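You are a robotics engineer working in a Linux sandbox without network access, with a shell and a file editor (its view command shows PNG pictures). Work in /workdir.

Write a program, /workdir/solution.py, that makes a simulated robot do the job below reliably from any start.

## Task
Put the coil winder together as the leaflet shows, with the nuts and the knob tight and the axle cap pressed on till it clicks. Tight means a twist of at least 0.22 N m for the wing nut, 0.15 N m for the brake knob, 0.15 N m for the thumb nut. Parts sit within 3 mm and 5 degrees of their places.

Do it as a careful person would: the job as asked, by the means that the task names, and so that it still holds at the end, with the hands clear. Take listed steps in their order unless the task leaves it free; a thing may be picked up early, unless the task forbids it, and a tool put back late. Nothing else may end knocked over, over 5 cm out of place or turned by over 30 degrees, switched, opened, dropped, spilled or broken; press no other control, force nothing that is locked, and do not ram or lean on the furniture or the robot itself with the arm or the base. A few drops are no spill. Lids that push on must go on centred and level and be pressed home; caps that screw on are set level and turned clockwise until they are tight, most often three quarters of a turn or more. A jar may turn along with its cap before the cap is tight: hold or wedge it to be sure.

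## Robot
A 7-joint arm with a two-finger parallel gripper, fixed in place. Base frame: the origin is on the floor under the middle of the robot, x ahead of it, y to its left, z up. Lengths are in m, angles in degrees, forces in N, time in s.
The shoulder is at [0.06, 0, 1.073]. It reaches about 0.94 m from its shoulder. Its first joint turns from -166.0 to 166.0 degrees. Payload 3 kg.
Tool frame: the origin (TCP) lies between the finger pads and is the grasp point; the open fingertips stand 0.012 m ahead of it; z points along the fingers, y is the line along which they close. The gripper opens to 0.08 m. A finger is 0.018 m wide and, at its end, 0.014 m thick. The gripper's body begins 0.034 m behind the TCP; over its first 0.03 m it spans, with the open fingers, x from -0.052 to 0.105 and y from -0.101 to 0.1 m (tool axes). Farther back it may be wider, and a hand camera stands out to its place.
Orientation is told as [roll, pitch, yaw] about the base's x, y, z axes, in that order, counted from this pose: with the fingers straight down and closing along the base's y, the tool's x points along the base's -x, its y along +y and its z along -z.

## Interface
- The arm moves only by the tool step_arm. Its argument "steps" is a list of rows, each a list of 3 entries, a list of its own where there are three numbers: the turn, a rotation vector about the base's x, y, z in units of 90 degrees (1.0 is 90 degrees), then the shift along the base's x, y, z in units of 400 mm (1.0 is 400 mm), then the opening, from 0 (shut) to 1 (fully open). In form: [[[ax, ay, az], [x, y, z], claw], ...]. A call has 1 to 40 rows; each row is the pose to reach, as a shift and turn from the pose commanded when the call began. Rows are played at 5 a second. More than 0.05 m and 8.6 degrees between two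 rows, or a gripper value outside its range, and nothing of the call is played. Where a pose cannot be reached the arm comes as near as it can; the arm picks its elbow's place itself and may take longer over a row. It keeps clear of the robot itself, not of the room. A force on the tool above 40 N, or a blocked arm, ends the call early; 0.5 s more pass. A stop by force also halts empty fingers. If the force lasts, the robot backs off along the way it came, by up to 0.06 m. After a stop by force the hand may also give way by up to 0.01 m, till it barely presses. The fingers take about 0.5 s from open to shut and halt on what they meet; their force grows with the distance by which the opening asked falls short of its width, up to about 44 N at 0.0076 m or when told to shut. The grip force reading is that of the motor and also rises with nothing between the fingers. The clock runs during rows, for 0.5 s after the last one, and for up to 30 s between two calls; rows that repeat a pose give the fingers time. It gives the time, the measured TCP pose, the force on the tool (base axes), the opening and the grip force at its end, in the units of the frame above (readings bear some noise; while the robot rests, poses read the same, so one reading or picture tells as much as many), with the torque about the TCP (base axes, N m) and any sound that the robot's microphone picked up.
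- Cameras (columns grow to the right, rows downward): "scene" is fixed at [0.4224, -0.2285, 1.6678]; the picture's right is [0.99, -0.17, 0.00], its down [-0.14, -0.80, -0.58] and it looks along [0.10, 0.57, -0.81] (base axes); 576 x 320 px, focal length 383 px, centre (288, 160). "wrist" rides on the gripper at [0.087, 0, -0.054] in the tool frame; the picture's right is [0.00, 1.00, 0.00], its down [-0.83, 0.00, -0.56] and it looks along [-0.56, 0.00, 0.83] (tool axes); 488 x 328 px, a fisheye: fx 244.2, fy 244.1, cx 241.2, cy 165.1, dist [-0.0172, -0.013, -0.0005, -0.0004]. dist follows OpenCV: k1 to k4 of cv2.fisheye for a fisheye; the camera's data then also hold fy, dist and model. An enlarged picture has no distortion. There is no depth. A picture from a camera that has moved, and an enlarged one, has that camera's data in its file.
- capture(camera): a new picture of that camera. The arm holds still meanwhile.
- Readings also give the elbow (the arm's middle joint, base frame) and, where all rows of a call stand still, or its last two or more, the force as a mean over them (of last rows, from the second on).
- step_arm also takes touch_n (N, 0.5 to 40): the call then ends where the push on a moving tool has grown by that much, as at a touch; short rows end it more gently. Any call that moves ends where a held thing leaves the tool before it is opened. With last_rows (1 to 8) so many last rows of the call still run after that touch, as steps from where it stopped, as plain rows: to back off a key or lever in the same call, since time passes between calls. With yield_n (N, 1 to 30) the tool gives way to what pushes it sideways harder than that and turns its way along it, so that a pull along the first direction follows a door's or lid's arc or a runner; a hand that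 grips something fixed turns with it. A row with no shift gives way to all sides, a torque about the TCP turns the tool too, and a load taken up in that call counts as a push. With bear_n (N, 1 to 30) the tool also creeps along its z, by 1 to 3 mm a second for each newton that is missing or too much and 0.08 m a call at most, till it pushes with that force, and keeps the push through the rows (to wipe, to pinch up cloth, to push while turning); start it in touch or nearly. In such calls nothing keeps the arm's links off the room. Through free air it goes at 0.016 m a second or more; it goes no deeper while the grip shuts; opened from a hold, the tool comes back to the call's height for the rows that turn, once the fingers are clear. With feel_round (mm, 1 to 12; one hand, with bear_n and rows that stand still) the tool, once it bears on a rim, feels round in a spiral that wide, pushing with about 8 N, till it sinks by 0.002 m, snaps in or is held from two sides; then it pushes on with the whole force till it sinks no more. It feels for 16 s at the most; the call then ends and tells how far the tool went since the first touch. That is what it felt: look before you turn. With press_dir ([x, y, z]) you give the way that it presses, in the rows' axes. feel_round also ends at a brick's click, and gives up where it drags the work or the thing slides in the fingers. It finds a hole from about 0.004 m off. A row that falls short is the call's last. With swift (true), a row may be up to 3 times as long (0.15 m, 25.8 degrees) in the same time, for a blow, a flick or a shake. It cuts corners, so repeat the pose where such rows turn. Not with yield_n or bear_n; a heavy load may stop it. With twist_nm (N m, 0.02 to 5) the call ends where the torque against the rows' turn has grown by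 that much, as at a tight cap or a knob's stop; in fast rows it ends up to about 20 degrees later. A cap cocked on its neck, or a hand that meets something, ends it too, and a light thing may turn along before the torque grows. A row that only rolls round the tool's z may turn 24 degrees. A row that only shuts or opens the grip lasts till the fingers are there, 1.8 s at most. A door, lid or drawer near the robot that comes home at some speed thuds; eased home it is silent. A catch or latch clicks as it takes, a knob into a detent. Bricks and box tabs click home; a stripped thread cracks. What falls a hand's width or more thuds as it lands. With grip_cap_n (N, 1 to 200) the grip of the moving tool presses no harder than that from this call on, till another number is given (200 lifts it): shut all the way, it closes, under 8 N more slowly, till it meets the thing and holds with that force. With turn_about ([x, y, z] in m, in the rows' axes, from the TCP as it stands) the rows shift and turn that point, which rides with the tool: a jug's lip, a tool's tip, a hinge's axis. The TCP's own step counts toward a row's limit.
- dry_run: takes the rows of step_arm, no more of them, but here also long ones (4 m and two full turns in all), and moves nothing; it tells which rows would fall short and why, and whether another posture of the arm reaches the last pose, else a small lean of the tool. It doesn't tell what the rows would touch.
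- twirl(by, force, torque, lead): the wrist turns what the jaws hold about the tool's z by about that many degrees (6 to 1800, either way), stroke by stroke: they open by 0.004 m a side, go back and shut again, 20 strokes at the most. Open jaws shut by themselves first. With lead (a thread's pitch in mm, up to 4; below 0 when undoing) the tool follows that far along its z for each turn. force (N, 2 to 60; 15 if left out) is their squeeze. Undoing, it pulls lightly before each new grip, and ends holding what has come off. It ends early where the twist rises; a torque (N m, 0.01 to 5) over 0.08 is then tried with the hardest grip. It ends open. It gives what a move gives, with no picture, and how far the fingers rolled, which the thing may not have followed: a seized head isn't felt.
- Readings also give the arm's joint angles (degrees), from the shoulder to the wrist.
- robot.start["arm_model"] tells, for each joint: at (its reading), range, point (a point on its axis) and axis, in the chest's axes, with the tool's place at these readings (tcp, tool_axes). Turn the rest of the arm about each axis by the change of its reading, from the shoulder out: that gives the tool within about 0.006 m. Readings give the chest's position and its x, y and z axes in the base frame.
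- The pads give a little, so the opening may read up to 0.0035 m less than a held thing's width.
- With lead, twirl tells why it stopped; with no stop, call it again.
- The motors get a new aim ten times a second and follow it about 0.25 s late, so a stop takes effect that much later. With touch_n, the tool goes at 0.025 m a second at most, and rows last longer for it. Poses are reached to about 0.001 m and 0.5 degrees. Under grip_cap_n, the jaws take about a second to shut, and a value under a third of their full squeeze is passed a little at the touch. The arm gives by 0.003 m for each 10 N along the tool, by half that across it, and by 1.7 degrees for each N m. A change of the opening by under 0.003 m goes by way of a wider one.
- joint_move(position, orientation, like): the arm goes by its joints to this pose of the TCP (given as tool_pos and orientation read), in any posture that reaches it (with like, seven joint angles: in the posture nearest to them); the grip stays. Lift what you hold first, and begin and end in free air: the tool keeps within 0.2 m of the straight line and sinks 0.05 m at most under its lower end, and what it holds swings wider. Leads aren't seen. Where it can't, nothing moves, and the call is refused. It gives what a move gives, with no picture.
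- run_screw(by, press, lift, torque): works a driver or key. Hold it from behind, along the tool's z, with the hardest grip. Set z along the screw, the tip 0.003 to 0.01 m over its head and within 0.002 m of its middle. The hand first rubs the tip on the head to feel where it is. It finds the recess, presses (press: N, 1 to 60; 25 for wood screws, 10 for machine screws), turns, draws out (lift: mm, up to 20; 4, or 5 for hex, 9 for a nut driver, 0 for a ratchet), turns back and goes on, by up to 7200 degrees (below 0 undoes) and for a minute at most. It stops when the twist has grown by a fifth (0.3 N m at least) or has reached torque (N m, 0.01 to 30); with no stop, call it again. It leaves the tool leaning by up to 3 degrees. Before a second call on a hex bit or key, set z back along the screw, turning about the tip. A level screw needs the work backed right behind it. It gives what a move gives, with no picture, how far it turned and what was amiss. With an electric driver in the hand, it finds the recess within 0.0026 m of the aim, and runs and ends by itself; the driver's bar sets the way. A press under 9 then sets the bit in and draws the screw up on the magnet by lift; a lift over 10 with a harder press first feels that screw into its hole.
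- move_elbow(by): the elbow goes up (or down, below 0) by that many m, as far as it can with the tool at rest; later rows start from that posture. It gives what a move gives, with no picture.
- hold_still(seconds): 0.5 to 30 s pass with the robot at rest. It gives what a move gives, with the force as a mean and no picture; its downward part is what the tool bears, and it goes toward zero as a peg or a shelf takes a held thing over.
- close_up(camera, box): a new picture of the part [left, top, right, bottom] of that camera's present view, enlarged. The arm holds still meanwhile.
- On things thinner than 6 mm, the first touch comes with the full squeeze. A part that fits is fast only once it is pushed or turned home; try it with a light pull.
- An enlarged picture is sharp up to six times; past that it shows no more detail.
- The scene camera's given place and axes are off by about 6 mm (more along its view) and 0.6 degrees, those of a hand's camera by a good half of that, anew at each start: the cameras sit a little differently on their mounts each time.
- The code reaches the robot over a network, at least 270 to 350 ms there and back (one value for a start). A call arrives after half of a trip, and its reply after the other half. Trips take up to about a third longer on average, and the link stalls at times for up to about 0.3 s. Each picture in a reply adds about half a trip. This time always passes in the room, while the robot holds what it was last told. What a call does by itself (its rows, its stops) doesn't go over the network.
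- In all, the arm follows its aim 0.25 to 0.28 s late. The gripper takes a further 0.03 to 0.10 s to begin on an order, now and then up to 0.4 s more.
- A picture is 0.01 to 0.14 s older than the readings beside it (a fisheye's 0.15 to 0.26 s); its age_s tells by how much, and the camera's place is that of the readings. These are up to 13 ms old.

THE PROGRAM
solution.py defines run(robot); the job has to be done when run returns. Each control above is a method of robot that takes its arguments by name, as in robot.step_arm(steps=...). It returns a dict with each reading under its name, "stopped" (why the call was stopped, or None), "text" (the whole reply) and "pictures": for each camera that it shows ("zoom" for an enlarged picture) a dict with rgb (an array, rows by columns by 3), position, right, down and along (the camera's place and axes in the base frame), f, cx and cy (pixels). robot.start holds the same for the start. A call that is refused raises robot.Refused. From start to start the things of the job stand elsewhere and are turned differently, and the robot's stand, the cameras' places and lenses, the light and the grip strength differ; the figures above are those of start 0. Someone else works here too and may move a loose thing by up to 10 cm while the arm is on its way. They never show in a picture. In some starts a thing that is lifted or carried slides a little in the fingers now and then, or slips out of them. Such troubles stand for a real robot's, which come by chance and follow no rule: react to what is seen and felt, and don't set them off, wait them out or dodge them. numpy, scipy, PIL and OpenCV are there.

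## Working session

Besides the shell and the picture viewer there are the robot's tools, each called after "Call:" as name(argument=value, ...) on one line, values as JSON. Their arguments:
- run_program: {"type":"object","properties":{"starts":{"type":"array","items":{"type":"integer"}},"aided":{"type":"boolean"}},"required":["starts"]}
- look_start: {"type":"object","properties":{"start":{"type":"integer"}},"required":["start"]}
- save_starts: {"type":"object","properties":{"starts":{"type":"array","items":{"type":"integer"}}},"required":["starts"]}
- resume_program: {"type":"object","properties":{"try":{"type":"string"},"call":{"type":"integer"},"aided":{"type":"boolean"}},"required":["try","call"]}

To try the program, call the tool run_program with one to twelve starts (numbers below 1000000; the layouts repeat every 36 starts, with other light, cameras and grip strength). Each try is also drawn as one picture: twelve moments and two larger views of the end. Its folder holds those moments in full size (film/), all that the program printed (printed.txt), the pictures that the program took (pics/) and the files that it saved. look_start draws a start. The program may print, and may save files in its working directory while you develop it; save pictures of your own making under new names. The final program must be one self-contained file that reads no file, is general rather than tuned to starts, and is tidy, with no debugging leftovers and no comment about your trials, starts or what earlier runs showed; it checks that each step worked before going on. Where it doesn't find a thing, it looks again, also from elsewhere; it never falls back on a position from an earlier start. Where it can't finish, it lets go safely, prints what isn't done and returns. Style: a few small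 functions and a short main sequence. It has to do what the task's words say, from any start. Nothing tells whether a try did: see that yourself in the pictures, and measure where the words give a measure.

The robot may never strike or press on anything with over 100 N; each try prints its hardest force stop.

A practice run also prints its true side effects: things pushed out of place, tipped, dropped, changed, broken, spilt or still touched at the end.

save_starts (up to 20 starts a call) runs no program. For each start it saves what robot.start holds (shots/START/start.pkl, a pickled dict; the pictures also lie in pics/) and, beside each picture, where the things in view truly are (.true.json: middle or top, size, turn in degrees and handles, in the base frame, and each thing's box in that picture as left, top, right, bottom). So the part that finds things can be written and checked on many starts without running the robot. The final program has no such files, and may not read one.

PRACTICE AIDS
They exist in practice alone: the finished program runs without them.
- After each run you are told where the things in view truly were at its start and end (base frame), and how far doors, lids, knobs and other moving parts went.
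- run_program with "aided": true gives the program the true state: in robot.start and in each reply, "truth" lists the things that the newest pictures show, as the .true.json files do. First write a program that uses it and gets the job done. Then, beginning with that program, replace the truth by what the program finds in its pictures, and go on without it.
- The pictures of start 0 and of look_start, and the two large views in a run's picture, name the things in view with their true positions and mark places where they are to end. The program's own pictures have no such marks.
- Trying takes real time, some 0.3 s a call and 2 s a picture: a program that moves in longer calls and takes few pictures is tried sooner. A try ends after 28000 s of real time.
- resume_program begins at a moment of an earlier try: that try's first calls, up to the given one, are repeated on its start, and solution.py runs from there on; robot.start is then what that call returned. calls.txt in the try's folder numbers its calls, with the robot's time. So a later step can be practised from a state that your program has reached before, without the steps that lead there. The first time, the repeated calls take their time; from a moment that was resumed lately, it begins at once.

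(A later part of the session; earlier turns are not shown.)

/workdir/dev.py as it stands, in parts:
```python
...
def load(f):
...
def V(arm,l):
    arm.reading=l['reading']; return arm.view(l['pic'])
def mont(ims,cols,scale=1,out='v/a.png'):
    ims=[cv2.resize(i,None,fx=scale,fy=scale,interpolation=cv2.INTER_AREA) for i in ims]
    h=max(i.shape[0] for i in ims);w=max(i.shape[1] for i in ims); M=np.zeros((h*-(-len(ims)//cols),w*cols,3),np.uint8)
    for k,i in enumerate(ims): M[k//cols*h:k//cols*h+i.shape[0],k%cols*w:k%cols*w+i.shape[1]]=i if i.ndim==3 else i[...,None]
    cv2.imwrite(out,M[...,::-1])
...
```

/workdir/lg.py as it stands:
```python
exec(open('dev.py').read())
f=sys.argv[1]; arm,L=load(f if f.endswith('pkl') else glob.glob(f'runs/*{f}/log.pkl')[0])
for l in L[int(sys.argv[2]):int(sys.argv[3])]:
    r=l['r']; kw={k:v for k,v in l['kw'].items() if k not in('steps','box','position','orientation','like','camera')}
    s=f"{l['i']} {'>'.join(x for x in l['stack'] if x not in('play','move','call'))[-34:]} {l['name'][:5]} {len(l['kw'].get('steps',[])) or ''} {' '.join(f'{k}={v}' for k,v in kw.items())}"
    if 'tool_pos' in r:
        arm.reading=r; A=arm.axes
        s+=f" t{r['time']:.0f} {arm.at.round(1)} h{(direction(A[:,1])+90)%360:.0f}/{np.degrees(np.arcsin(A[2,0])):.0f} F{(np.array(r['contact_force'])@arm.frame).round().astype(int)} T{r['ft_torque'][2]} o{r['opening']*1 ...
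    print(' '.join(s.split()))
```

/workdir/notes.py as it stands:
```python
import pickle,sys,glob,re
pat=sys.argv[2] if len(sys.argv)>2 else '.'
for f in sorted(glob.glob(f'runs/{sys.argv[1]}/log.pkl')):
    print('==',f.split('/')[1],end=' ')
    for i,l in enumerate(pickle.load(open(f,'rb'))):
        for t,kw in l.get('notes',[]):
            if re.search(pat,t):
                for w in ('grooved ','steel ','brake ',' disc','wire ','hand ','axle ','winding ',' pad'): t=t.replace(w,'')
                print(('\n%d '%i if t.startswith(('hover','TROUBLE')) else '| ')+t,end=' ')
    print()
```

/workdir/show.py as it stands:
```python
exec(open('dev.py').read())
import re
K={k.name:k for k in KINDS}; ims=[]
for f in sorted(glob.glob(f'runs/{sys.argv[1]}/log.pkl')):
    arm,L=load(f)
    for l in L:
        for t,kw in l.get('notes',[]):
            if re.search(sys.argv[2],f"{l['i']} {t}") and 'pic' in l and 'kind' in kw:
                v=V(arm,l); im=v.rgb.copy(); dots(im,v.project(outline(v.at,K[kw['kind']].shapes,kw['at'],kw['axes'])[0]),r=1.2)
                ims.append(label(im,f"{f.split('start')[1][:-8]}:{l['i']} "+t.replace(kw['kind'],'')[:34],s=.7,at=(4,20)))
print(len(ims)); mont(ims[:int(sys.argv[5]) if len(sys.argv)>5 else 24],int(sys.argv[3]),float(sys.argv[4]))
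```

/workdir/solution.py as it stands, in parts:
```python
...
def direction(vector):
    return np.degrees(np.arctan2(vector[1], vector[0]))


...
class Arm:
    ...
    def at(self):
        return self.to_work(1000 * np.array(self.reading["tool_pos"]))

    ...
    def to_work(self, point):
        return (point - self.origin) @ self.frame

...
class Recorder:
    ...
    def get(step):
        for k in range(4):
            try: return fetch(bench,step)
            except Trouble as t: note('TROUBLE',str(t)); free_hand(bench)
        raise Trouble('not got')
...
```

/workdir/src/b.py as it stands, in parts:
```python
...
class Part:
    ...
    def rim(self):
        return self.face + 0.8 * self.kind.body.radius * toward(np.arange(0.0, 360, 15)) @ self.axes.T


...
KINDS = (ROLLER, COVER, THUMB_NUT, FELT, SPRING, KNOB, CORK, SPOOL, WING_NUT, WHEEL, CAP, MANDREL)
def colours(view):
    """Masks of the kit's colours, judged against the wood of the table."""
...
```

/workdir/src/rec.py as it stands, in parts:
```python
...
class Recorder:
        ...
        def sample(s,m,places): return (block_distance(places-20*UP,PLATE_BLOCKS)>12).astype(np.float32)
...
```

```bash
cd /workdir; python3 notes.py '023_start[012]' 'TROUBLE|stray|down|drag|fallen|GOT|DONE|pull|press' | sed 's/\[-\?[0-9]\.[0-9]* -\?[0-9]\.[0-9]* -\?[0-9]\.[0-9]* \?\]//g' | cut -c1-260
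```

```text
== 023_start0 | down thumb nut [-210. -130. 0.] -0.1 180 [ 0.6 0.7 -0.8] | stray thumb nut 0.9 [-209.6 -129.6 0. ] 0.0 [-210. -130. 0.] 
139 TROUBLE made flip thumb nut 
144 hover fallen thumb nut 260.0 -28 | down thumb nut [-210. -130. 0.] 54.0 90 [ 0.7 0.1 -0.5] | stray thumb nut 0.83 [-206.4 -123.6 11. ] 90.0 [-210. -130. 0.] 0:0.38 
179 hover fallen thumb nut 207.31 0 
185 TROUBLE it slipped out of the fingers | stray thumb nut 0.84 [-211.4 -128.9 11. ] 90.0 [-208.2 -121.7 0. ] 0:0.41 
211 hover fallen thumb nut 27.54 0 | down thumb nut [-210. -130. 0.] 54.0 0 [ 0.5 -0.7 0.1] | stray thumb nut 0.9 [-214.1 -130.4 0. ] 0.0 [-210. -130. 0.] | GOT thumb nut | down thumb nut [-210. -130. 0.] -0.1 0  | DONE roller cover | pull 5.6 | DONE thumb nut
371 TROUBLE made roller [177.2 -28.2 95.4] | stray roller 0.95 [ 267.5 -122.7 0. ] 0.0 [ 269. -122. 0.] | GOT roller 
407 TROUBLE FAIL ROLLER ~^^^^^^^^^^^^^^^^^^^^^^^^^^^^^^^^^^^^^^^^^^^^^^^^^^^^^^^^^ File "solution.py", line 215, in play raise Trouble("it slipped out of the fingers") <run_path>.Trouble: it slipped out of the fingers 
433 TROUBLE made felt [ -9.1 -41.1 79.4] | stray felt 0.92 [-16.3 -66.8 0. ] 0.0 [-16.3 -67.2 0. ] 90:0.32 | drag felt [-16.2 -67.1 0. ] [-27.5 -47.6 0. ] | stray felt 0.98 [-18.3 -69.8 0. ] 0.0 [-19.1 -68.7 0. ] 90:0.32 26:0.32 | GOT felt | down felt [-190. -
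== 023_start1 
117 TROUBLE it slipped out of the fingers | stray knob 0.79 [-223.8 133.9 0. ] 0.0 [-225.3 135.4 0. ] 90:0.37 | down knob [-300. 40. 0.] -21.9 0  | down knob [-300. 40. 0.] -0.2 180  | stray knob 0.77 [-300.7 40.8 0. ] 0.0 [-300. 40. 0.] 90:0.34 
195 TROUBLE made flip knob 
200 hover fallen knob 290.0 -28 
203 TROUBLE there is no room to put it down 
203 TROUBLE down there is no room to put it down [-300.5 40.5 42.4] | stray knob 0.77 [-300.4 40.7 0. ] 0.0 [-303. 44.8 0. ] 90:0.33 | GOT knob | down knob [-300. 40. 0.] -0.1 0  | DONE felt | DONE felt | DONE spring | pull 4.2 | DONE knob 
== 023_start2 | down cap [-270. 40. 0.] -0.1 180  | stray cap 0.91 [-270. 40. 0.] 0.0 [-270. 40. 0.] 
137 TROUBLE made flip cap 
142 hover fallen cap 270.0 -22 | down cap [-270. 40. 0.] 54.0 90 [-0.6 0.7 29.9] | stray cap 0.07 [-212.3 2.5 0. ] 0.0 [-270. 40. 0.] 90:0.06 | stray cap 0.94 [-159.6 87.4 0. ] 0.0 [-158.8 93.4 0. ] | GOT cap | down cap [-270. 40. 0.] 0.1 0  | DONE wheel | pre
300 TROUBLE the fingers did not get hold of it | stray spring 0.79 [-113.6 -234.5 0. ] 0.0 [-117.7 -234.8 0. ] 90:0.31 
339 TROUBLE made spring [122. 19.3 98.9] | stray spring 0.56 [15.7 50.3 22. ] 90.0 [12.6 52. 0. ] 0:0.46 7:0.46 
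365 hover fallen spring 340 0.0 | drag spring [15.7 50.3 22. ] [56.6 56.6 0. ] | stray spring 0.59 [18.8 42. 22. ] 90.0 [18.2 60.9 0. ] 5:0.56 4:0.55 
392 hover fallen spring 260.91 0 | down spring [270. -30. 0.] 0.2 90  | stray spring 0.49 [261.3 -36.1 6. ] 90.0 [270. -30. 0.] 0:0.26 
426 hover fallen spring 41.49 -22 | down spring [270. -30. 0.] 54.0 0  | stray spring 0.79 [267.4 -32.3 0. ] 0.0 [270. -30. 0.] 90:0.35 | GOT spring | down spring [270. -30. 0.] -0.2 0 [ 0.4 -0.4 -0.3] 
```

```bash
cd /workdir && python3 notes.py '023_start3' 'TROUBLE|stray|down|drag|fallen|GOT|DONE|held|aim|felt|left|check' | cut -c1-420 | head -22;  python3 notes.py '023_start4' 'TROUBLE|stray|down|drag|fallen|GOT|DONE|held|aim|felt|left|check' | cut -c1-300 | head -9
```

```text
== 023_start3 | held mandrel 0.28 [ 0.4 -0. -0. ] 6.2 
123 TROUBLE made mandrel [ 15.3 -55.1 81.2] | stray mandrel 0.67 [ 45.9 -13.9 30.4] 97.53 [56.3 30.6 0. ] 0:0.14 
145 hover fallen mandrel 259.13 0 | down mandrel [240. -90. 0.] -7.53 90 [-1.2 1.1 -0.5] | stray mandrel 0.68 [262.6 -80.5 12.4] 94.0 [240. -90. 0.] 0:0.14 
181 hover fallen mandrel 19.9 38 | held mandrel 0.23 [-0.5 0.6 -0.4] 5.2 | held mandrel 0.21 [-8.5 0.8 12.5] 5.5 | aim [ 0.3 -0.3 3.2] 30 | felt 18.24 [-17.5 -13.7 -18.2] | left -0.44 | check mandrel 0.32 [-3.6 -2.1 0. ] 0.0 | recheck mandrel 0.73 [0. 0.4 1. ] [0. 0. 1.] | DONE mandrel 
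236 TROUBLE made mandrel [ 140.1 -108.6 64.5] | stray mandrel 0.7 [165.1 -83.2 12.4] 94.0 [199. -44.1 0. ] 0:0.13 
259 hover fallen mandrel 225.0 8 | down mandrel [240. -90. 0.] 4.0 90 [-0.2 0.2 -0.5] | stray mandrel 0.64 [214.8 -94.3 12.4] 94.0 [240. -90. 0.] 0:0.13 
291 hover fallen mandrel 190.5 38 | held mandrel 0.21 [0.4 0.5 0.3] 5.8 | held mandrel 0.29 [-0.8 -0.1 1.1] 5.8 | aim [ 0. -0.4 3.2] 250 | felt 21.94 [ 15.8 42.9 -21.9] | left -4.14 | check mandrel 0.09 [-0.3 2.5 0. ] 0.0 | recheck mandrel 0.11 [-1.1 -6.4 -1. ] [0. 0. 1.] 
334 TROUBLE mandrel it does not sit in its place [-49.3 22.4 307.9] | stray mandrel 0.69 [100. 19.5 33.6] 104.06 [122.5 76.4 0. ] 94:0.39 0:0.16 
358 hover fallen mandrel 250.76 0 | down mandrel [240. -90. 0.] -13.96 90 [ 0.4 0.2 -0.4] | stray mandrel 0.69 [264.9 -81.1 12.4] 94.0 [240. -90. 0.] 0:0.11 
390 hover fallen mandrel 19.5 38 | held mandrel 0.22 [-0.1 0. -0.1] 5.4 | held mandrel 0.07 [ -1.9 -12.1 2.9] 5.4 | aim [0.4 0.1 3.4] 30 | left 0.46 | check mandrel 0.03 [-2. 1.9 0. ] 0.0 | recheck mandrel 0.09 [ 0.4 0.4 -2. ] [0. 0. 1.] 
429 TROUBLE mandrel it does not sit in its place [-48.9 23.5 306.9] | stray mandrel 0.69 [114.5 -67. 28.4] 94.0 [149.7 -33.3 0. ] 0:0.23 
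453 hover fallen mandrel 225.7 38 | held mandrel 0.25 [0.6 0.6 0.5] 5.5 | held mandrel 0.3 [-0.4 -0.1 0.6] 5.5 | aim [-0.6 -0.3 3.8] 250 | felt 23.02 [ 15.7 43.4 -23. ] | left -5.22 | check mandrel 0.07 [-1.7 0.3 0. ] 0.0 | recheck mandrel 0.11 [ 0.4 0.4 -2. ] [0. 0. 1.] 
496 TROUBLE mandrel it does not sit in its place [-49.3 22.5 309.2] | stray mandrel 0.67 [98.1 13. 40.6] 107.85 [122.5 69.5 0. ] 94:0.39 72:0.36 
520 hover fallen mandrel 249.29 0 | down mandrel [240. -90. 0.] -17.95 90 [-0.6 -0.2 -0.6] | stray mandrel 0.79 [259.5 -71.9 12.4] 94.0 [240. -90. 0.] 0:0.13 
552 hover fallen mandrel 40.5 38 | held mandrel 0.31 [-1.3 0.3 -1. ] 5.6 | held mandrel 0.24 [-3.6 0.4 5.3] 5.6 | aim [0.1 0.1 3.2] 30 | left 3.69 | check mandrel 0.32 [-0.1 0. 0. ] 0.0 | DONE mandrel 
596 TROUBLE made mandrel [-125.5 -30.4 128.2] | stray mandrel 0.25 [-220.7 184.2 6.5] 38.0 [-227.8 179.1 0. ] 103:0.23 104:0.23 | stray mandrel 0.66 [ -89. -111. 12.4] 94.0 [-114. -113.5 0. ] 78:0.46 74:0.44 
632 hover fallen mandrel 201.3 22 | down mandrel [-220. -150. 0.] 25.9 90 [ 0.7 0.3 -3.8] | stray mandrel 0.69 [-200.1 -133.8 12.4] 94.0 [-220. -150. 0.] 0:0.15 
718 hover fallen mandrel 48.7 38 | held mandrel 0.29 [-0.8 0.7 -0.6] 5.5 | held mandrel 0.11 [-8.4 -0.2 12.3] 5.5 | aim [ 0.4 -0.5 2.6] 330 | felt 5.27 [-53. 30.4 -5.3] | left 12.03 | check mandrel 0.05 [-2.6 0.6 0. ] 0.0 | recheck mandrel 0.07 [-6.4 -2.4 -1. ] [0. 0. 1.] 
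757 TROUBLE mandrel it does not sit in its place [-48.9 23.5 308. ] | stray mandrel 0.64 [43.2 29.6 35.2] 105.25 [33.6 87.7 0. ] 94:0.48 0:0.16 
781 hover fallen mandrel 283.69 0 | down mandrel [-280. 60. 0.] -15.15 90 [0.6 0.4 0.2] | stray mandrel 0.66 [-254.4 55.9 12.4] 94.0 [-280. 60. 0.] 0:0.14 
821 hover fallen mandrel 349.9 38 | held mandrel 0.23 [-0.4 0.1 -0.3] 5.5 | held mandrel 0.26 [-0.7 -0.2 1.1] 5.5 | aim [-0.3 -0.2 3.4] 300 | left 0.07 | check mandrel 0.41 [-0.1 0. 0. ] 0.0 | DONE mandrel 
== 023_start4 | held mandrel 0.3 [0.1 0.2 0. ] 6.1 
122 TROUBLE made mandrel [50. 33.6 91.4] | stray mandrel 0.59 [61.2 64.8 20.9] 97.79 [ 34.5 114.7 0. ] 74:0.34 43:0.22 
144 hover fallen mandrel 270 0.0 | drag mandrel [61.2 64.8 20.9] [56.6 56.6 0. ] | stray mandrel 0.71 [85.7 86.6 12.4] 94.0 [ 44.7 121.6 0. ] 0:0.18 
171 hover fallen mandrel 260 0.0 | drag mandrel [85.7 86.6 12.4] [ 0. 30. 0.] | stray mandrel 0.69 [ 80.9 114. 12.4] 94.0 [ 36.1 137.8 0. ] 73:0.39 59:0.33 
198 hover fallen mandrel 270 0.0 | drag mandrel [ 80.9 114. 12.4] [30. 0. 0.] | stray mandrel 0.67 [109.3 115.5 12.4] 94.0 [ 66.5 137.5 0. ] 70:0.24 0:0.00 
225 hover fallen mandrel 270 0.0 | drag mandrel [109.3 115.5 12.4] [30. 0. 0.] | stray mandrel 0.7 [136.1 117.9 12.4] 94.0 [101.5 133.2 0. ] 0:0.00 
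252 hover fallen mandrel 270 0.0 | drag mandrel [136.1 117.9 12.4] [-30. 0. 0.] | stray mandrel 0.65 [105.7 119.8 12.4] 94.0 [ 61.8 140.6 0. ] 75:0.33 0:0.00 
279 hover fallen mandrel 270 0.0 | drag mandrel [105.7 119.8 12.4] [29. -7.8 0. ] 
283 TROUBLE mandrel it cannot be gripped squarely [118.1 118.4 58.7] | stray mandrel 0.73 [131.9 114.1 12.4] 94.0 [ 98.4 128.6 0. ] 70:0.28 0:0.16 
```

```bash
cd /workdir && cat > /tmp/a.py <<'E'
exec(open('dev.py').read())
arm,L=load('runs/023_start3/log.pkl')
for l in L[180:204]+L[291:316]+L[392:410]:
    T=[x for x in l['r'].get('truth',[]) if 'mandrel' in x['name']]
    if T and l['name'] in('step_arm',):
        arm.reading=l['reading']; t=T[0]; A=arm.axes
        print(l['i'],l['stack'][-3:-1],arm.at.round(1),f"t{np.degrees(np.arcsin(A[2,0])):.0f}",arm.to_work(1000*np.array(t['centre'])).round(),t['tilt'],'F',np.round(l['r']['contact_force']),l['r']['grip_force'])
E
python3 /tmp/a.py; python3 show.py 023_start3 '^(18[0-9]|19[0-9]|29[0-9]|30[0-9]|39[0-9]|40[0-9]|56[0-9]|83[0-9]) held' 4 0.6
```

```text
180 ['travel', 'move'] [ 165.8 -115.2  306.8] t38 [ 205. -102.    8.] 95 F [-0.  0.  0.] 0.0
181 ['descend', 'move'] [ 166.2 -114.9  104.4] t38 [ 205. -102.    8.] 95 F [-0.  0.  0.] 0.1
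182 ['grip', 'feel'] [ 166.1 -115.3   17.8] t38 [ 205. -102.    8.] 95 F [ 0.  0. -0.] 0.1
183 ['grip', 'fingers'] [ 166.1 -115.3   17.8] t38 [ 205. -102.    8.] 94 F [ 1.  1. -0.] 23.8
186 ['fetch', 'move'] [ 165.8 -115.7   41.9] t38 [ 205. -102.   29.] 89 F [ 0.  0. -1.] 23.8
189 ['travel', 'move'] [ 166.6 -114.9  159.3] t38 [ 205. -102.  145.] 88 F [ 0.  0. -2.] 23.6
190 ['travel', 'move'] [ 166.6 -100.5  158.5] t38 [205. -87. 144.] 88 F [ 0.  0. -2.] 24.4
191 ['travel', 'move'] [108.7  -9.9 158.2] t-56 [ 93. -20. 118.] 8 F [-0. -0. -1.] 24.2
192 ['travel', 'move'] [108.7  11.  159.2] t-56 [ 93.   1. 119.] 8 F [ 1.  1. -1.] 23.6
193 ['descend', 'feel'] [108.7  11.3 151.1] t-56 [ 93.   1. 111.] 8 F [-0.  0. -0.] 24.8
196 ['set_on', 'feel'] [121.3  19.  140.7] t-56 [106.  10. 101.] 8 F [-0.  0. -1.] 23.7
197 ['set_on', 'feel'] [122.1  19.4 136.8] t-56 [106.  10.  97.] 9 F [-0.  0.  0.] 23.9
198 ['slide_down', 'find_post'] [104.2   3.2 119.5] t-55 [96.  0. 81.] 5 F [13.  5. -8.] 23.9
199 ['let_go', 'fingers'] [105.6   5.2 119.5] t-56 [98.  5. 80.] 0 F [-0. -1. -0.] 0.2
200 ['carry_out', 'let_go'] [101.   -0.8 180.4] t-56 [99.  4. 80.] 0 F [1. 1. 0.] 0.0
291 ['descend', 'move'] [288.6 -81.  105.8] t38 [275. -84.   8.] 95 F [-1.  1.  0.] 0.0
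292 ['grip', 'feel'] [288.5 -80.8  19.8] t38 [275. -84.   8.] 95 F [ 0. -0. -0.] 0.1
293 ['grip', 'fingers'] [288.6 -80.9  19.9] t38 [275. -83.   8.] 95 F [0. 0. 0.] 23.9
296 ['fetch', 'move'] [289.  -81.   45.1] t38 [275. -84.  33.] 94 F [ 1.  0. -1.] 23.9
299 ['travel', 'move'] [288.2 -80.9 140.7] t38 [275. -83. 129.] 94 F [-0.  0. -0.] 24.3
300 ['travel', 'move'] [ 93.   -7.8 141.2] t-56 [ 98.   5. 128.] 0 F [-0.  0. -0.] 24.3
301 ['descend', 'move'] [ 93.6  -8.4 135.4] t-56 [ 99.   4. 122.] 0 F [-0.  0. -1.] 24.3
302 ['descend', 'feel'] [ 93.8  -8.3 125.6] t-56 [ 99.   4. 112.] 0 F [-1. -1. -0.] 24.0
305 ['set_on', 'feel'] [ 93.4  -9.6 114.3] t-56 [ 98.   3. 101.] 0 F [-0.  0. -1.] 24.0
306 ['set_on', 'feel'] [ 93.3  -9.  111.1] t-56 [98.  3. 98.] 1 F [ 1.  0. -0.] 24.0
307 ['slide_down', 'find_post'] [110.7  38.1  89.9] t-52 [112.  43.  80.] 44 F [-1. -1.  1.] 23.6
308 ['let_go', 'fingers'] [110.7  38.2  89.9] t-52 [119.  75.  19.] 105 F [1. 0. 1.] 0.1
309 ['carry_out', 'let_go'] [110.5  38.2 148.9] t-52 [119.  75.  19.] 105 F [-1.  0.  1.] 0.1
313 ['travel', 'move'] [110.4  38.8 324.5] t-52 [119.  75.  19.] 105 F [ 1.  0. -1.] 0.0
392 ['grip', 'fingers'] [ 167.6 -115.4   17.3] t38 [ 206. -102.    8.] 94 F [-0.  1.  1.] 23.6
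395 ['fetch', 'move'] [ 168.1 -115.8   42.4] t38 [ 207. -102.   31.] 92 F [ 1. -0. -1.] 24.3
398 ['travel', 'move'] [ 167.7 -115.5  161.3] t38 [ 206. -102.  144.] 83 F [ 0.  0. -2.] 24.0
399 ['travel', 'move'] [167.  -99.9 161. ] t38 [205. -86. 143.] 83 F [-0.  0. -0.] 24.0
400 ['travel', 'move'] [108.2 -10.7 160.3] t-56 [ 89. -21. 121.] 13 F [-0. -1. -0.] 23.9
401 ['travel', 'move'] [108.8   9.4 160.3] t-56 [ 90.  -0. 121.] 13 F [-0.  0. -1.] 24.1
402 ['descend', 'feel'] [108.8   9.4 153.1] t-56 [ 91.  -1. 114.] 13 F [ 0. -1.  0.] 24.5
405 ['set_on', 'feel'] [117.7   1.  142.2] t-56 [ 99. -10. 103.] 13 F [ 0.  1. -1.] 24.1
406 ['set_on', 'feel'] [117.1   1.3 134.6] t-56 [99. -9. 95.] 13 F [-0. -0. -1.] 23.8
407 ['slide_down', 'feel'] [117.5   1.6 124.5] t-56 [99. -9. 85.] 13 F [ 0. -1. -1.] 24.0
408 ['slide_down', 'feel'] [117.2   1.6 121.5] t-56 [99. -9. 82.] 13 F [-1. -0. -1.] 23.3
409 ['let_go', 'fingers'] [117.1   1.5 121.5] t-56 [155. -22.  24.] 95 F [-1. -1. -1.] 0.0
8
```

View /workdir/v/a.png

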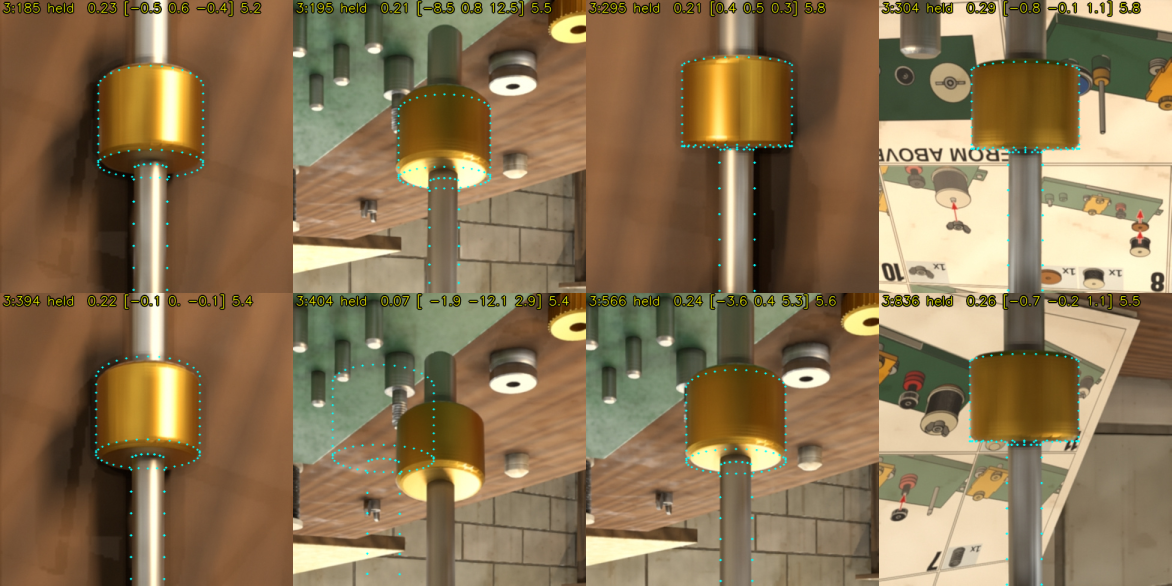

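```bash
cd /workdir && python3 lg.py 023_start2 145 160 | grep -v dry_r | cut -c1-210; python3 lg.py 023_start0 450 470 | grep drag | grep -v "dry_r\|look" | cut -c1-210; grep -n "above 40\|40 N" runs/023_start0/calls.txt | head -3 | cut -c1-200; python3 notes.py '023_start7' 'TROUBLE|stray|down|drag|fallen|GOT|DONE' | sed 's/\[ \?-\?[0-9]\.[0-9]* -\?[0-9]\.[0-9]* -\?[0-9]\.[0-9]* \?\]//g' | cut -c1-230
```

```text
145 get>fetch step_ 4 t231 [-269.7 40. 41.6] h270/-22 F[0 0 0] T0.0 o16.9 q14,97,78
159 get>fetch>put_down>travel step_ 3 t238 [-269.4 40.7 110.7] h270/-22 F[ 0 0 -1] T-0.05 o16.9 q18,100,73
454 get>fetch>drag>approach>travel step_ 4 t759 [-16.6 -68.8 309.7] h270/-0 F[ 0 -1 0] T-0.04 o0.2 q15,116,1
455 fetch>drag>approach>travel>descend step_ 7 t761 [-17.6 -68.1 104.9] h270/0 F[0 1 0] T0.0 o0.2 q10,123,6
458 get>fetch>drag>approach step_ 1 t764 [-16.4 -67.6 103.8] h270/0 F[0 0 0] T-0.01 o0.2 q10,123,6
459 get>fetch>drag>feel step_ 17 touch_n=5 t769 [-16.3 -67.2 26.4] h270/0 F[0 0 0] T0.0 o0.2 q8,121,8
460 get>fetch>drag>feel step_ 19 touch_n=2 t772 [-16.2 -67.2 20.1] h270/0 F[1 0 0] T-0.01 o0.2 q7,121,8 stopped in row 12: the force on the tool changed by as much as was ask
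461 get>fetch>drag step_ 11 bear_n=6 press_dir=[0, 0, -1] t774 [-22.2 -76.7 20.2] h270/0 F[-1 0 2] T0.0 o0.2 q7,123,8 stopped in row 5: the force on the tool passed its limit at 40 N (the
462 get>fetch>drag step_ 4 t775 [-20.9 -75.9 49.7] h270/-0 F[0 0 0] T-0.02 o0.2 q8,124,8
== 023_start7 
120 TROUBLE made wing nut [-148.6 -30.1 117.2] | stray wing nut 0.57 [-63.3 -85.6 13.5] 121.7 [-60.1 -84.4 0. ] 98:0.42 98:0.42 
142 hover fallen wing nut 292.3 0 | down wing nut [ -80. -200. 0.] 31.7 90  | stray wing nut 0.58 [ -78.7 -207.8 9. ] 90.0 [ -80. -200. 0.] 77:0.48 78:0.47 
177 hover fallen wing nut 80.57 -8 | down wing nut [ -80. -200. 0.] 54.0 0  | stray wing nut 0.79 [ -73.2 -206. 0. ] 0.0 [ -80. -200. 0.] 172:0.50 156:0.48 | GOT wing nut | down wing nut [ -80. -200. 0.] -0.1 0  
247 TROUBLE made wing nut [ 4.6 -3.9 71.9] | stray wing nut 0.57 [-10.6 -4.3 29.7] 128.08 [-18.1 1.1 0. ] 0:0.37 97:0.37 
269 hover fallen wing nut 290 0.0 | drag wing nut [-10.6 -4.3 29.7] [-20.7 -77.3 0. ] | stray wing nut 0.59 [-9.4 -9.3 29.8] 127.59 [-15.5 0.1 0. ] 90:0.36 117:0.35 
297 hover fallen wing nut 280 0.0 | drag wing nut [-9.4 -9.3 29.8] [-40. -69.3 0. ] | stray wing nut 0.65 [-23.2 -33.7 29.3] 124.9 [-19.2 -13.6 0. ] 90:0.38 0:0.35 
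325 hover fallen wing nut 330 0.0 | drag wing nut [-23.2 -33.7 29.3] [-56.6 -56.6 0. ] | stray wing nut 0.62 [-52.3 -68.6 8.4] 74.73 [-42.8 -65.6 0. ] 90:0.47 0:0.32 
356 hover fallen wing nut 290 0.0 | drag wing nut [-52.3 -68.6 8.4] [-15. -26. 0.] | stray wing nut 0.8 [-67.9 -77.8 0. ] 0.0 [-70.1 -70.7 0. ] 153:0.50 164:0.49 | down wing nut [ -80. -200. 0.] 0.0 0  
406 TROUBLE it does not lie as it seemed to 
414 TROUBLE it does not lie as it seemed to | down wing nut [ -80. -200. 0.] 0.1 0  | down wing nut [ -80. -200. 0.] 0.1 0  | down wing nut [ -80. -200. 0.] 0.1 0  | down wing nut [ -80. -200. 0.] 0.1 0  | down wing nut [ -80. -20
535 TROUBLE it cannot be gripped squarely | down wing nut [ -80. -200. 0.] 0.1 0  | down wing nut [ -80. -200. 0.] 0.0 0  | down wing nut [ -80. -200. 0.] 0.0 0  | down wing nut [ -80. -200. 0.] -0.0 0  | down wing nut [ -80. -200
657 TROUBLE it cannot be gripped squarely 
659 TROUBLE FAIL WING_NUT ted=get(step); note('GOT',kind.name); arm.move(arm.aim.raised(0 if lifted else 70),8); put_down(bench) File "solution.py", line 1472, in get raise Trouble('not got') <run_path>.Trouble: not got | down win
781 TROUBLE it cannot be gripped squarely | down wing nut [ -80. -200. 0.] 0.0 0  | down wing nut [ -80. -200. 0.] -0.0 0  | down wing nut [ -80. -200. 0.] 0.0 0  | down wing nut [ -80. -200. 0.] -0.0 0  | down wing nut [ -80. -20
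903 TROUBLE it cannot be gripped squarely | down wing nut [ -80. -200. 0.] 0.0 0  | down wing nut [ -80. -200. 0.] 0.0 0  | down wing nut [ -80. -200. 0.] 0.0 0  | down wing nut [ -80. -200. 0.] 0.0 0  | down wing nut [ -80. -200.
1025 TROUBLE it cannot be gripped squarely | down wing nut [ -80. -200. 0.] 0.0 0  | down wing nut [ -80. -200. 0.] 0.0 0  | down wing nut [ -80. -200. 0.] 0.0 0  | down wing nut [ -80. -200. 0.] 0.0 0  | down wing nut [ -80. -200
1147 TROUBLE it cannot be gripped squarely 
1149 TROUBLE FAIL WING_NUT tion.py", line 1482, in _job if not get(step): arm.move(arm.aim.raised(70),8) ~~~^^^^^^ File "solution.py", line 1472, in get raise Trouble('not got') <run_path>.Trouble: not got 
1173 TROUBLE made cap [ 21.5 -32.6 61.8] | stray cap 1.11 [ 33.3 -29.3 16. ] 0.0 [ 34.4 -22.2 0. ] | GOT cap | down cap [ 150. -200. 0.] 0.0 0  
```

```bash
cd /workdir && python3 lg.py 023_start2 160 168 | cut -c1-210; python3 notes.py '023_start[0127]' 'DRY' | cut -c1-420; python3 show.py 023_start7 '^(3[89][0-9]|4[0-5][0-9]) hover' 6 0.4;  python3 notes.py '023_start1[24]' 'TROUBLE|stray|down|drag|fallen|GOT|DONE' | sed 's/\[ \?-\?[0-9]\.[0-9]* -\?[0-9]\.[0-9]* -\?[0-9]\.[0-9]* \?\]//g' | cut -c1-200 | awk '/^==/{n=0} {n++} n<22'
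```

```text
160 get>fetch>put_down>travel step_ 3 t240 [-240. -48.2 109.7] h270/-22 F[0 1 0] T-0.01 o16.9 q16,120,85
161 get>fetch>put_down>travel step_ 13 t243 [-235.6 -42. 110.1] h210/54 F[ 0 -1 0] T0.01 o16.9 q50,109,63
162 get>fetch>put_down>travel step_ 3 t245 [-259. 46.3 110.7] h210/54 F[-1 1 0] T-0.02 o16.9 q45,84,69
163 fetch>put_down>travel>descend>feel step_ 14 touch_n=5 t248 [-260.9 46.3 46.3] h210/54 F[1 0 2] T0.0 o16.9 q42,79,67
164 get>fetch>put_down>feel step_ 6 touch_n=5 t250 [-260.9 45.9 45.8] h210/53 F[-2 1 1] T0.07 o16.9 q42,79,67 stopped in row 2: the force on the tool changed by as much as was aske
165 get>fetch>put_down>feel step_ 35 touch_n=3 t251 [-261.1 46.1 46. ] h210/53 F[-2 1 2] T0.05 o16.9 q42,79,67 stopped in row 2: the force on the tool changed by as much as was aske
166 get>fetch>put_down>let_go>fingers step_ 2 grip_cap_n=200 t252 [-261.3 46.5 46.1] h210/54 F[-2 1 2] T-0.02 o24.9 q42,79,66
167 get>fetch>put_down>let_go step_ 4 t254 [-259.8 46.5 90.9] h210/54 F[-1 0 0] T0.02 o24.9 q44,83,68
== 023_start0 | DRY no [-433.2 31.5 13.9] 80.0 0 92.57 
== 023_start1 | DRY no [-75.2 -0.6 51.1] 200 0.2 -121.99 
== 023_start2 | DRY no [-270.2 40.9 25.7] 100.19 -22 109.71 | DRY no [-270.2 40.9 25.7] 100.19 -22 109.71 | DRY no [-270.3 40.9 25.7] 110.19 -22 119.7 | DRY no [-270.3 40.9 25.7] 110.19 -22 119.7 
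== 023_start7 
5
== 023_start12 
122 TROUBLE made wheel [138. -84.2 58.9] | stray wheel 0.82 [170.6 -81.1 0. ] 0.0 [170.2 -77. 0. ] | down wheel [ 180. -130. 0.] 0.2 0  | GOT wheel | down wheel [ 180. -130. 0.] 0.0 0  
201 TROUBLE made spool [ 41.7 -96.6 69.9] | stray spool 0.66 [ 98.5 -197.9 28.2] 89.98 [ 79.3 -189.2 0. ] 0:0.29 19:0.27 
223 hover fallen spool 172.69 -15 | down spool [-120. -170. 0.] 54.0 0  | stray spool 0.93 [-115.9 -167.7 0. ] 0.0 [-120. -170. 0.] | GOT spool | down spool [-120. -170. 0.] 0.1 0  
299 TROUBLE made spring [ 26.8 -37.7 73. ] | stray spring 0.56 [ 43.8 -14.7 22. ] 90.0 [ 36.3 -10.8 0. ] 12:0.54 15:0.53 
321 hover fallen spring 220 0.0 | drag spring [ 43.8 -14.7 22. ] [ -0. -80. 0.] | stray roller 0.96 [ 112.7 -191.9 0. ] 0.0 [ 115.3 -190.4 0. ] 90:0.48 | stray spring 0.83 [ 31.7 -31.1 16. ] 0.0 [ 33.
402 TROUBLE made cap [-105.3 -4.6 106.7] | stray cap 0.77 [-99.6 -24.5 25. ] 90.0 [-101.1 -13.2 0. ] 0:0.63 
435 hover fallen cap 22.29 -8 | down cap [-220. -200. 0.] 54.0 0  | stray cap 1.0 [-221.1 -206. 0. ] 0.0 [-220. -200. 0.] | GOT cap | down cap [-220. -200. 0.] 0.1 0  
505 TROUBLE made mandrel [-193.1 -60.3 48.3] | stray mandrel 0.23 [-291.5 -32.2 29.9] 100.65 [-344.1 -30.2 0. ] 72:0.22 73:0.22 | stray mandrel 0.68 [-228.8 -26. 5.8] 74.64 [-205.9 -21.3 0. ] 94:0.46 
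541 hover fallen mandrel 4.03 15 | down mandrel [-290. -130. 0.] -0.36 90  | stray mandrel 0.71 [-313.8 -138. 12.4] 94.0 [-290. -130. 0.] 0:0.14 
577 hover fallen mandrel 199.9 0 | down mandrel [-290. -130. 0.] -3.8 90  | stray mandrel 0.7 [-313.3 -138.8 12.4] 94.0 [-290. -130. 0.] 0:0.15 
609 hover fallen mandrel 200.2 0 | down mandrel [-290. -130. 0.] -4.1 90  | stray mandrel 0.7 [-313. -137.2 12.4] 94.0 [-290. -130. 0.] 0:0.15 
641 hover fallen mandrel 199.9 0 | down mandrel [-290. -130. 0.] -3.9 90  | stray mandrel 0.71 [-314.1 -137.9 12.4] 94.0 [-290. -130. 0.] 0:0.13 
673 hover fallen mandrel 199.8 0 | down mandrel [-290. -130. 0.] -4.0 90  | stray mandrel 0.71 [-313.7 -138.4 12.4] 94.0 [-290. -130. 0.] 0:0.15 
708 hover fallen mandrel 200.2 0 | down mandrel [-290. -130. 0.] -3.9 90  | stray mandrel 0.72 [-314.1 -137.6 12.4] 94.0 [-290. -130. 0.] 0:0.14 
736 TROUBLE mandrel it cannot be gripped squarely [-397.4 -231. 308.4] 
742 hover fallen mandrel 199.9 0 | down mandrel [-290. -130. 0.] -4.2 90  | stray mandrel 0.69 [-313.4 -138. 12.4] 94.0 [-290. -130. 0.] 0:0.15 
774 hover fallen mandrel 199.9 0 | down mandrel [-290. -130. 0.] -3.9 90  | stray mandrel 0.69 [-313. -138. 12.4] 94.0 [-290. -130. 0.] 0:0.14 
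806 hover fallen mandrel 199.9 0 | down mandrel [-290. -130. 0.] -3.8 90  | stray mandrel 0.71 [-313.3 -138.3 12.4] 94.0 [-290. -130. 0.] 0:0.15 
841 hover fallen mandrel 199.9 0 | down mandrel [-290. -130. 0.] -4.0 90  | stray mandrel 0.7 [-313.6 -138.9 12.4] 94.0 [-290. -130. 0.] 0:0.14 
873 hover fallen mandrel 200.3 0 | down mandrel [-290. -130. 0.] -3.9 90  | stray mandrel 0.7 [-314.1 -138. 12.4] 94.0 [-290. -130. 0.] 0:0.15 
== 023_start14 | stray spring 0.53 [ 0.6 37.2 10.6] 9.68 [ 0.3 33.7 0. ] 24:0.47 23:0.46 | stray cork 0.34 [519.4 308.2 23.9] 90.0 [533.8 339.1 0. ] 0:0.29 0:0.23 | stray roller cover 1.05 [ 229.4 -13
268 TROUBLE it is not where it was seen | stray roller cover 1.07 [ 229.5 -133.4 0. ] 0.0 [ 228.4 -131.2 0. ] 
365 TROUBLE it is not where it was seen | stray roller cover 1.06 [ 229.5 -133.1 0. ] 0.0 [ 228.4 -130.5 0. ] 
459 TROUBLE it is not where it was seen | stray roller cover 0.1 [-132.9 46.8 16. ] 0.0 [-80.4 31.6 0. ] 49:0.06 48:0.06 | stray roller cover 0.09 [102.8 97.4 0. ] 0.0 [47. 40.8 0. ] 18:0.05 18:0.05 |
580 TROUBLE it is not where it was seen 
582 TROUBLE FAIL COVER tion.py", line 1482, in _job if not get(step): arm.move(arm.aim.raised(70),8) ~~~^^^^^^ File "solution.py", line 1472, in get raise Trouble('not got') <run_path>.Trouble: not go
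603 TROUBLE made knob [-31.8 38.1 79. ] | stray knob 0.84 [-53.8 49.3 16. ] 0.0 [-57.9 59. 0. ] 48:0.17 46:0.16 | GOT knob | down knob [ -30. -130. 0.] 0.2 0  
650 TROUBLE it is not where it was seen | stray cork 0.69 [331.6 -39.5 0. ] 0.0 [317. -38.4 0. ] 90:0.06 
680 TROUBLE it is not where it was seen | stray roller cover 1.14 [ 229.7 -133.3 0. ] 0.0 [ 227.8 -131.1 0. ] 90:0.21 | stray cork 0.13 [133.4 23.6 52. ] 0.0 [97. 48.6 0. ] 67:0.09 13:0.08 | stray cor
807 TROUBLE it is not where it was seen | stray cork 0.13 [133. 23.6 52. ] 0.0 [96.9 47.4 0. ] 21:0.09 90:0.09 | stray cork 0.7 [331.4 -39. 0. ] 0.0 [331.4 -33. 0. ] 90:0.07 
924 TROUBLE it is not where it was seen 
926 TROUBLE FAIL CORK tion.py", line 1482, in _job if not get(step): arm.move(arm.aim.raised(70),8) ~~~^^^^^^ File "solution.py", line 1472, in get raise Trouble('not got') <run_path>.Trouble: not got
947 TROUBLE made wheel [-25.4 -44.4 102.7] | stray wheel 0.69 [ 91.2 -178.4 15.2] 32.37 [ 95.5 -171.8 0. ] 147:0.69 144:0.68 
974 hover fallen wheel 273.96 0 | down wheel [ 100. -160. 0.] -28.0 0 [ 0.2 0.7 23. ] 
994 TROUBLE it is not where it was seen | stray wheel 0.66 [ 104.1 -178.6 15.2] 32.26 [ 109.6 -171.6 0. ] 145:0.65 145:0.64 
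1018 hover fallen wheel 272.22 0 | down wheel [ 100. -160. 0.] -28.0 0 [-0.3 0.2 20.3] 
1038 TROUBLE it is not where it was seen | stray wheel 0.7 [ 101. -161.1 27.4] 145.11 [ 106.5 -163. 0. ] 32:0.70 31:0.69 
1067 hover fallen wheel 262.78 0 | down wheel [ 100. -160. 0.] 54.0 90  | stray wheel 0.67 [ 90.3 -160.2 28.6] 88.81 [ 100. -160. 0.] 0:0.25 0:0.18 
1101 hover fallen wheel 341.35 0 | down wheel [ 100. -160. 0.] 54.0 0  | stray wheel 0.91 [ 108.2 -161.5 0. ] 0.0 [ 100. -160. 0.] 90:0.23 | GOT wheel | down wheel [ 110. -160. 0.] -0.1 0  
```

View /workdir/v/a.png

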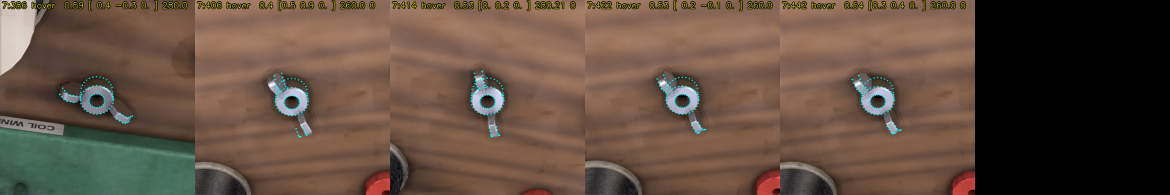

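```bash
cd /workdir && cat > /tmp/a.py <<'E'
exec(open('dev.py').read())
K={k.name:k for k in KINDS}; ims=[]
arm,L=load('runs/023_start14/log.pkl')
def tones(v):
    red, green, blue = np.moveaxis(np.log(cv2.GaussianBlur(v.rgb.astype(np.float32), (0, 0), 0.8) + 10), 2, 0)
    t = np.array([red - green, blue - green, green]); w=(t[0] > 0.17) & (t[0] < 0.5) & (t[1] > -0.5) & (t[1] < -0.05)
    return t,w
for i in (268,650)+tuple([l['i'] for l in L if 'pic' in l and 'survey' in l['stack']][3:7:3]):
    l=L[i]; v=V(arm,l); t,w=tones(v); print(i,'wood',w.mean().round(2),np.median(t[:,w],1),'all',np.median(t.reshape(3,-1),1))
    for n,kw in l.get('notes',[]):
        if 'kind' in kw: p=Part(K[kw['kind']],kw['at'],kw['axes']); print('  ',n,[np.median(v.sample(x,p.rim()[None])).round(2) for x in t])
    ims+= [v.rgb, (colours(v)['kit']*255).astype(np.uint8)]
print([n for l in L for n,_ in l.get('notes',[]) if n.startswith('survey')])
arm,L=load('runs/023_start2/log.pkl'); S=[l['snap'] for l in L if 'snap' in l][0]; print(np.round(S['leaflet'][0]),direction(np.array(S['leaflet'][1])[:,0]),[(n,np.round(a[:2])) for n,a,*_ in S['loose'] if a[0]<-150],arm.shoulder,L[164]['r']['ft_torque'],L[164]['r']['joint angles'])
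ims=ims[::2]+ims[1::2]; mont(ims,4,0.6)
E
python3 /tmp/a.py; ls runs/023_start2/film
```

```text
268 wood 0.76 [ 0.43 -0.34  4.91] all [ 0.42 -0.34  4.93]
   hover roller cover 0.82 [0.1 0.4 0. ] 287.75 0 [np.float32(0.1), np.float32(-0.55), np.float32(5.48)]
650 wood 0.87 [ 0.41 -0.32  5.03] all [ 0.41 -0.33  5.05]
   hover cork disc 0.67 [-0.3 0.1 0. ] 220.0 0 [np.float32(0.07), np.float32(-0.37), np.float32(5.51)]
52 wood 0.88 [ 0.41 -0.32  4.95] all [ 0.4  -0.32  4.96]
65 wood 0.72 [ 0.43 -0.34  4.83] all [ 0.42 -0.34  4.86]
['survey 15']
[ 52. 169.   0.] 1.5000000000000002 [('axle cap', array([-270.,   40.])), ('wire spool', array([-335., -112.])), ('winding mandrel', array([-380.,  111.])), ('brake knob', array([-152., -153.]))] [ 140.68 -535.58  333.  ] [-0.28, -0.1, 0.07] [38.7, 68.5, 42.1, 79.3, 15.9, 54.7, 66.9]
00_0s.png
01_32s.png
02_59s.png
03_93s.png
04_118s.png
05_190s.png
06_243s.png
07_346s.png
08_429s.png
09_617s.png
10_726s.png
11_813s.png
```

View /workdir/v/a.png

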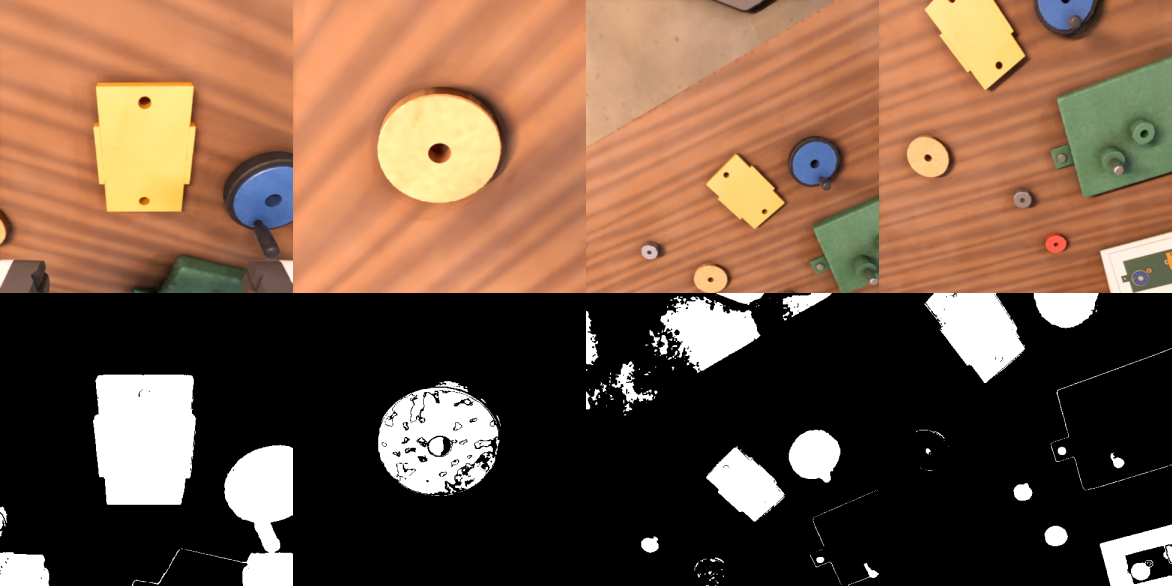

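Call:
save_starts(starts=[36,37,38,39,40,41,42,43,44,45,46,47,48,49,50,51,52,53,54,55])

```text
shots/36: start.pkl, pics/000_scene.true.json, pics/000_wrist.true.json
shots/37: start.pkl, pics/000_scene.true.json, pics/000_wrist.true.json
shots/38: start.pkl, pics/000_scene.true.json, pics/000_wrist.true.json
shots/39: start.pkl, pics/000_scene.true.json, pics/000_wrist.true.json
shots/40: start.pkl, pics/000_scene.true.json, pics/000_wrist.true.json
shots/41: start.pkl, pics/000_scene.true.json, pics/000_wrist.true.json
shots/42: start.pkl, pics/000_scene.true.json, pics/000_wrist.true.json
shots/43: start.pkl, pics/000_scene.true.json, pics/000_wrist.true.json
shots/44: start.pkl, pics/000_scene.true.json, pics/000_wrist.true.json
shots/45: start.pkl, pics/000_scene.true.json, pics/000_wrist.true.json
shots/46: start.pkl, pics/000_scene.true.json, pics/000_wrist.true.json
shots/47: start.pkl, pics/000_scene.true.json, pics/000_wrist.true.json
shots/48: start.pkl, pics/000_scene.true.json, pics/000_wrist.true.json
shots/49: start.pkl, pics/000_scene.true.json, pics/000_wrist.true.json
shots/50: start.pkl, pics/000_scene.true.json, pics/000_wrist.true.json
shots/51: start.pkl, pics/000_scene.true.json, pics/000_wrist.true.json
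shots/52: start.pkl, pics/000_scene.true.json, pics/000_wrist.true.json
shots/53: start.pkl, pics/000_scene.true.json, pics/000_wrist.true.json
shots/54: start.pkl, pics/000_scene.true.json, pics/000_wrist.true.json
shots/55: start.pkl, pics/000_scene.true.json, pics/000_wrist.true.json
```

Call:
save_starts(starts=[72,73,74,75,76,77,78,79,80,81,82,83,84,85,86,87,88,89,90,91])

```text
shots/72: start.pkl, pics/000_scene.true.json, pics/000_wrist.true.json
shots/73: start.pkl, pics/000_scene.true.json, pics/000_wrist.true.json
shots/74: start.pkl, pics/000_scene.true.json, pics/000_wrist.true.json
shots/75: start.pkl, pics/000_scene.true.json, pics/000_wrist.true.json
shots/76: start.pkl, pics/000_scene.true.json, pics/000_wrist.true.json
shots/77: start.pkl, pics/000_scene.true.json, pics/000_wrist.true.json
shots/78: start.pkl, pics/000_scene.true.json, pics/000_wrist.true.json
shots/79: start.pkl, pics/000_scene.true.json, pics/000_wrist.true.json
shots/80: start.pkl, pics/000_scene.true.json, pics/000_wrist.true.json
shots/81: start.pkl, pics/000_scene.true.json, pics/000_wrist.true.json
shots/82: start.pkl, pics/000_scene.true.json, pics/000_wrist.true.json
shots/83: start.pkl, pics/000_scene.true.json, pics/000_wrist.true.json
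shots/84: start.pkl, pics/000_scene.true.json, pics/000_wrist.true.json
shots/85: start.pkl, pics/000_scene.true.json, pics/000_wrist.true.json
shots/86: start.pkl, pics/000_scene.true.json, pics/000_wrist.true.json
shots/87: start.pkl, pics/000_scene.true.json, pics/000_wrist.true.json
shots/88: start.pkl, pics/000_scene.true.json, pics/000_wrist.true.json
shots/89: start.pkl, pics/000_scene.true.json, pics/000_wrist.true.json
shots/90: start.pkl, pics/000_scene.true.json, pics/000_wrist.true.json
shots/91: start.pkl, pics/000_scene.true.json, pics/000_wrist.true.json
```

Call:
save_starts(starts=[108,109,110,111,112,113,114,115,116,117,118,119,120,121,122,123,124,125,126,127])

```text
shots/108: start.pkl, pics/000_scene.true.json, pics/000_wrist.true.json
shots/109: start.pkl, pics/000_scene.true.json, pics/000_wrist.true.json
shots/110: start.pkl, pics/000_scene.true.json, pics/000_wrist.true.json
shots/111: start.pkl, pics/000_scene.true.json, pics/000_wrist.true.json
shots/112: start.pkl, pics/000_scene.true.json, pics/000_wrist.true.json
shots/113: start.pkl, pics/000_scene.true.json, pics/000_wrist.true.json
shots/114: start.pkl, pics/000_scene.true.json, pics/000_wrist.true.json
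shots/115: start.pkl, pics/000_scene.true.json, pics/000_wrist.true.json
shots/116: start.pkl, pics/000_scene.true.json, pics/000_wrist.true.json
shots/117: start.pkl, pics/000_scene.true.json, pics/000_wrist.true.json
shots/118: start.pkl, pics/000_scene.true.json, pics/000_wrist.true.json
shots/119: start.pkl, pics/000_scene.true.json, pics/000_wrist.true.json
shots/120: start.pkl, pics/000_scene.true.json, pics/000_wrist.true.json
shots/121: start.pkl, pics/000_scene.true.json, pics/000_wrist.true.json
shots/122: start.pkl, pics/000_scene.true.json, pics/000_wrist.true.json
shots/123: start.pkl, pics/000_scene.true.json, pics/000_wrist.true.json
shots/124: start.pkl, pics/000_scene.true.json, pics/000_wrist.true.json
shots/125: start.pkl, pics/000_scene.true.json, pics/000_wrist.true.json
shots/126: start.pkl, pics/000_scene.true.json, pics/000_wrist.true.json
shots/127: start.pkl, pics/000_scene.true.json, pics/000_wrist.true.json
```

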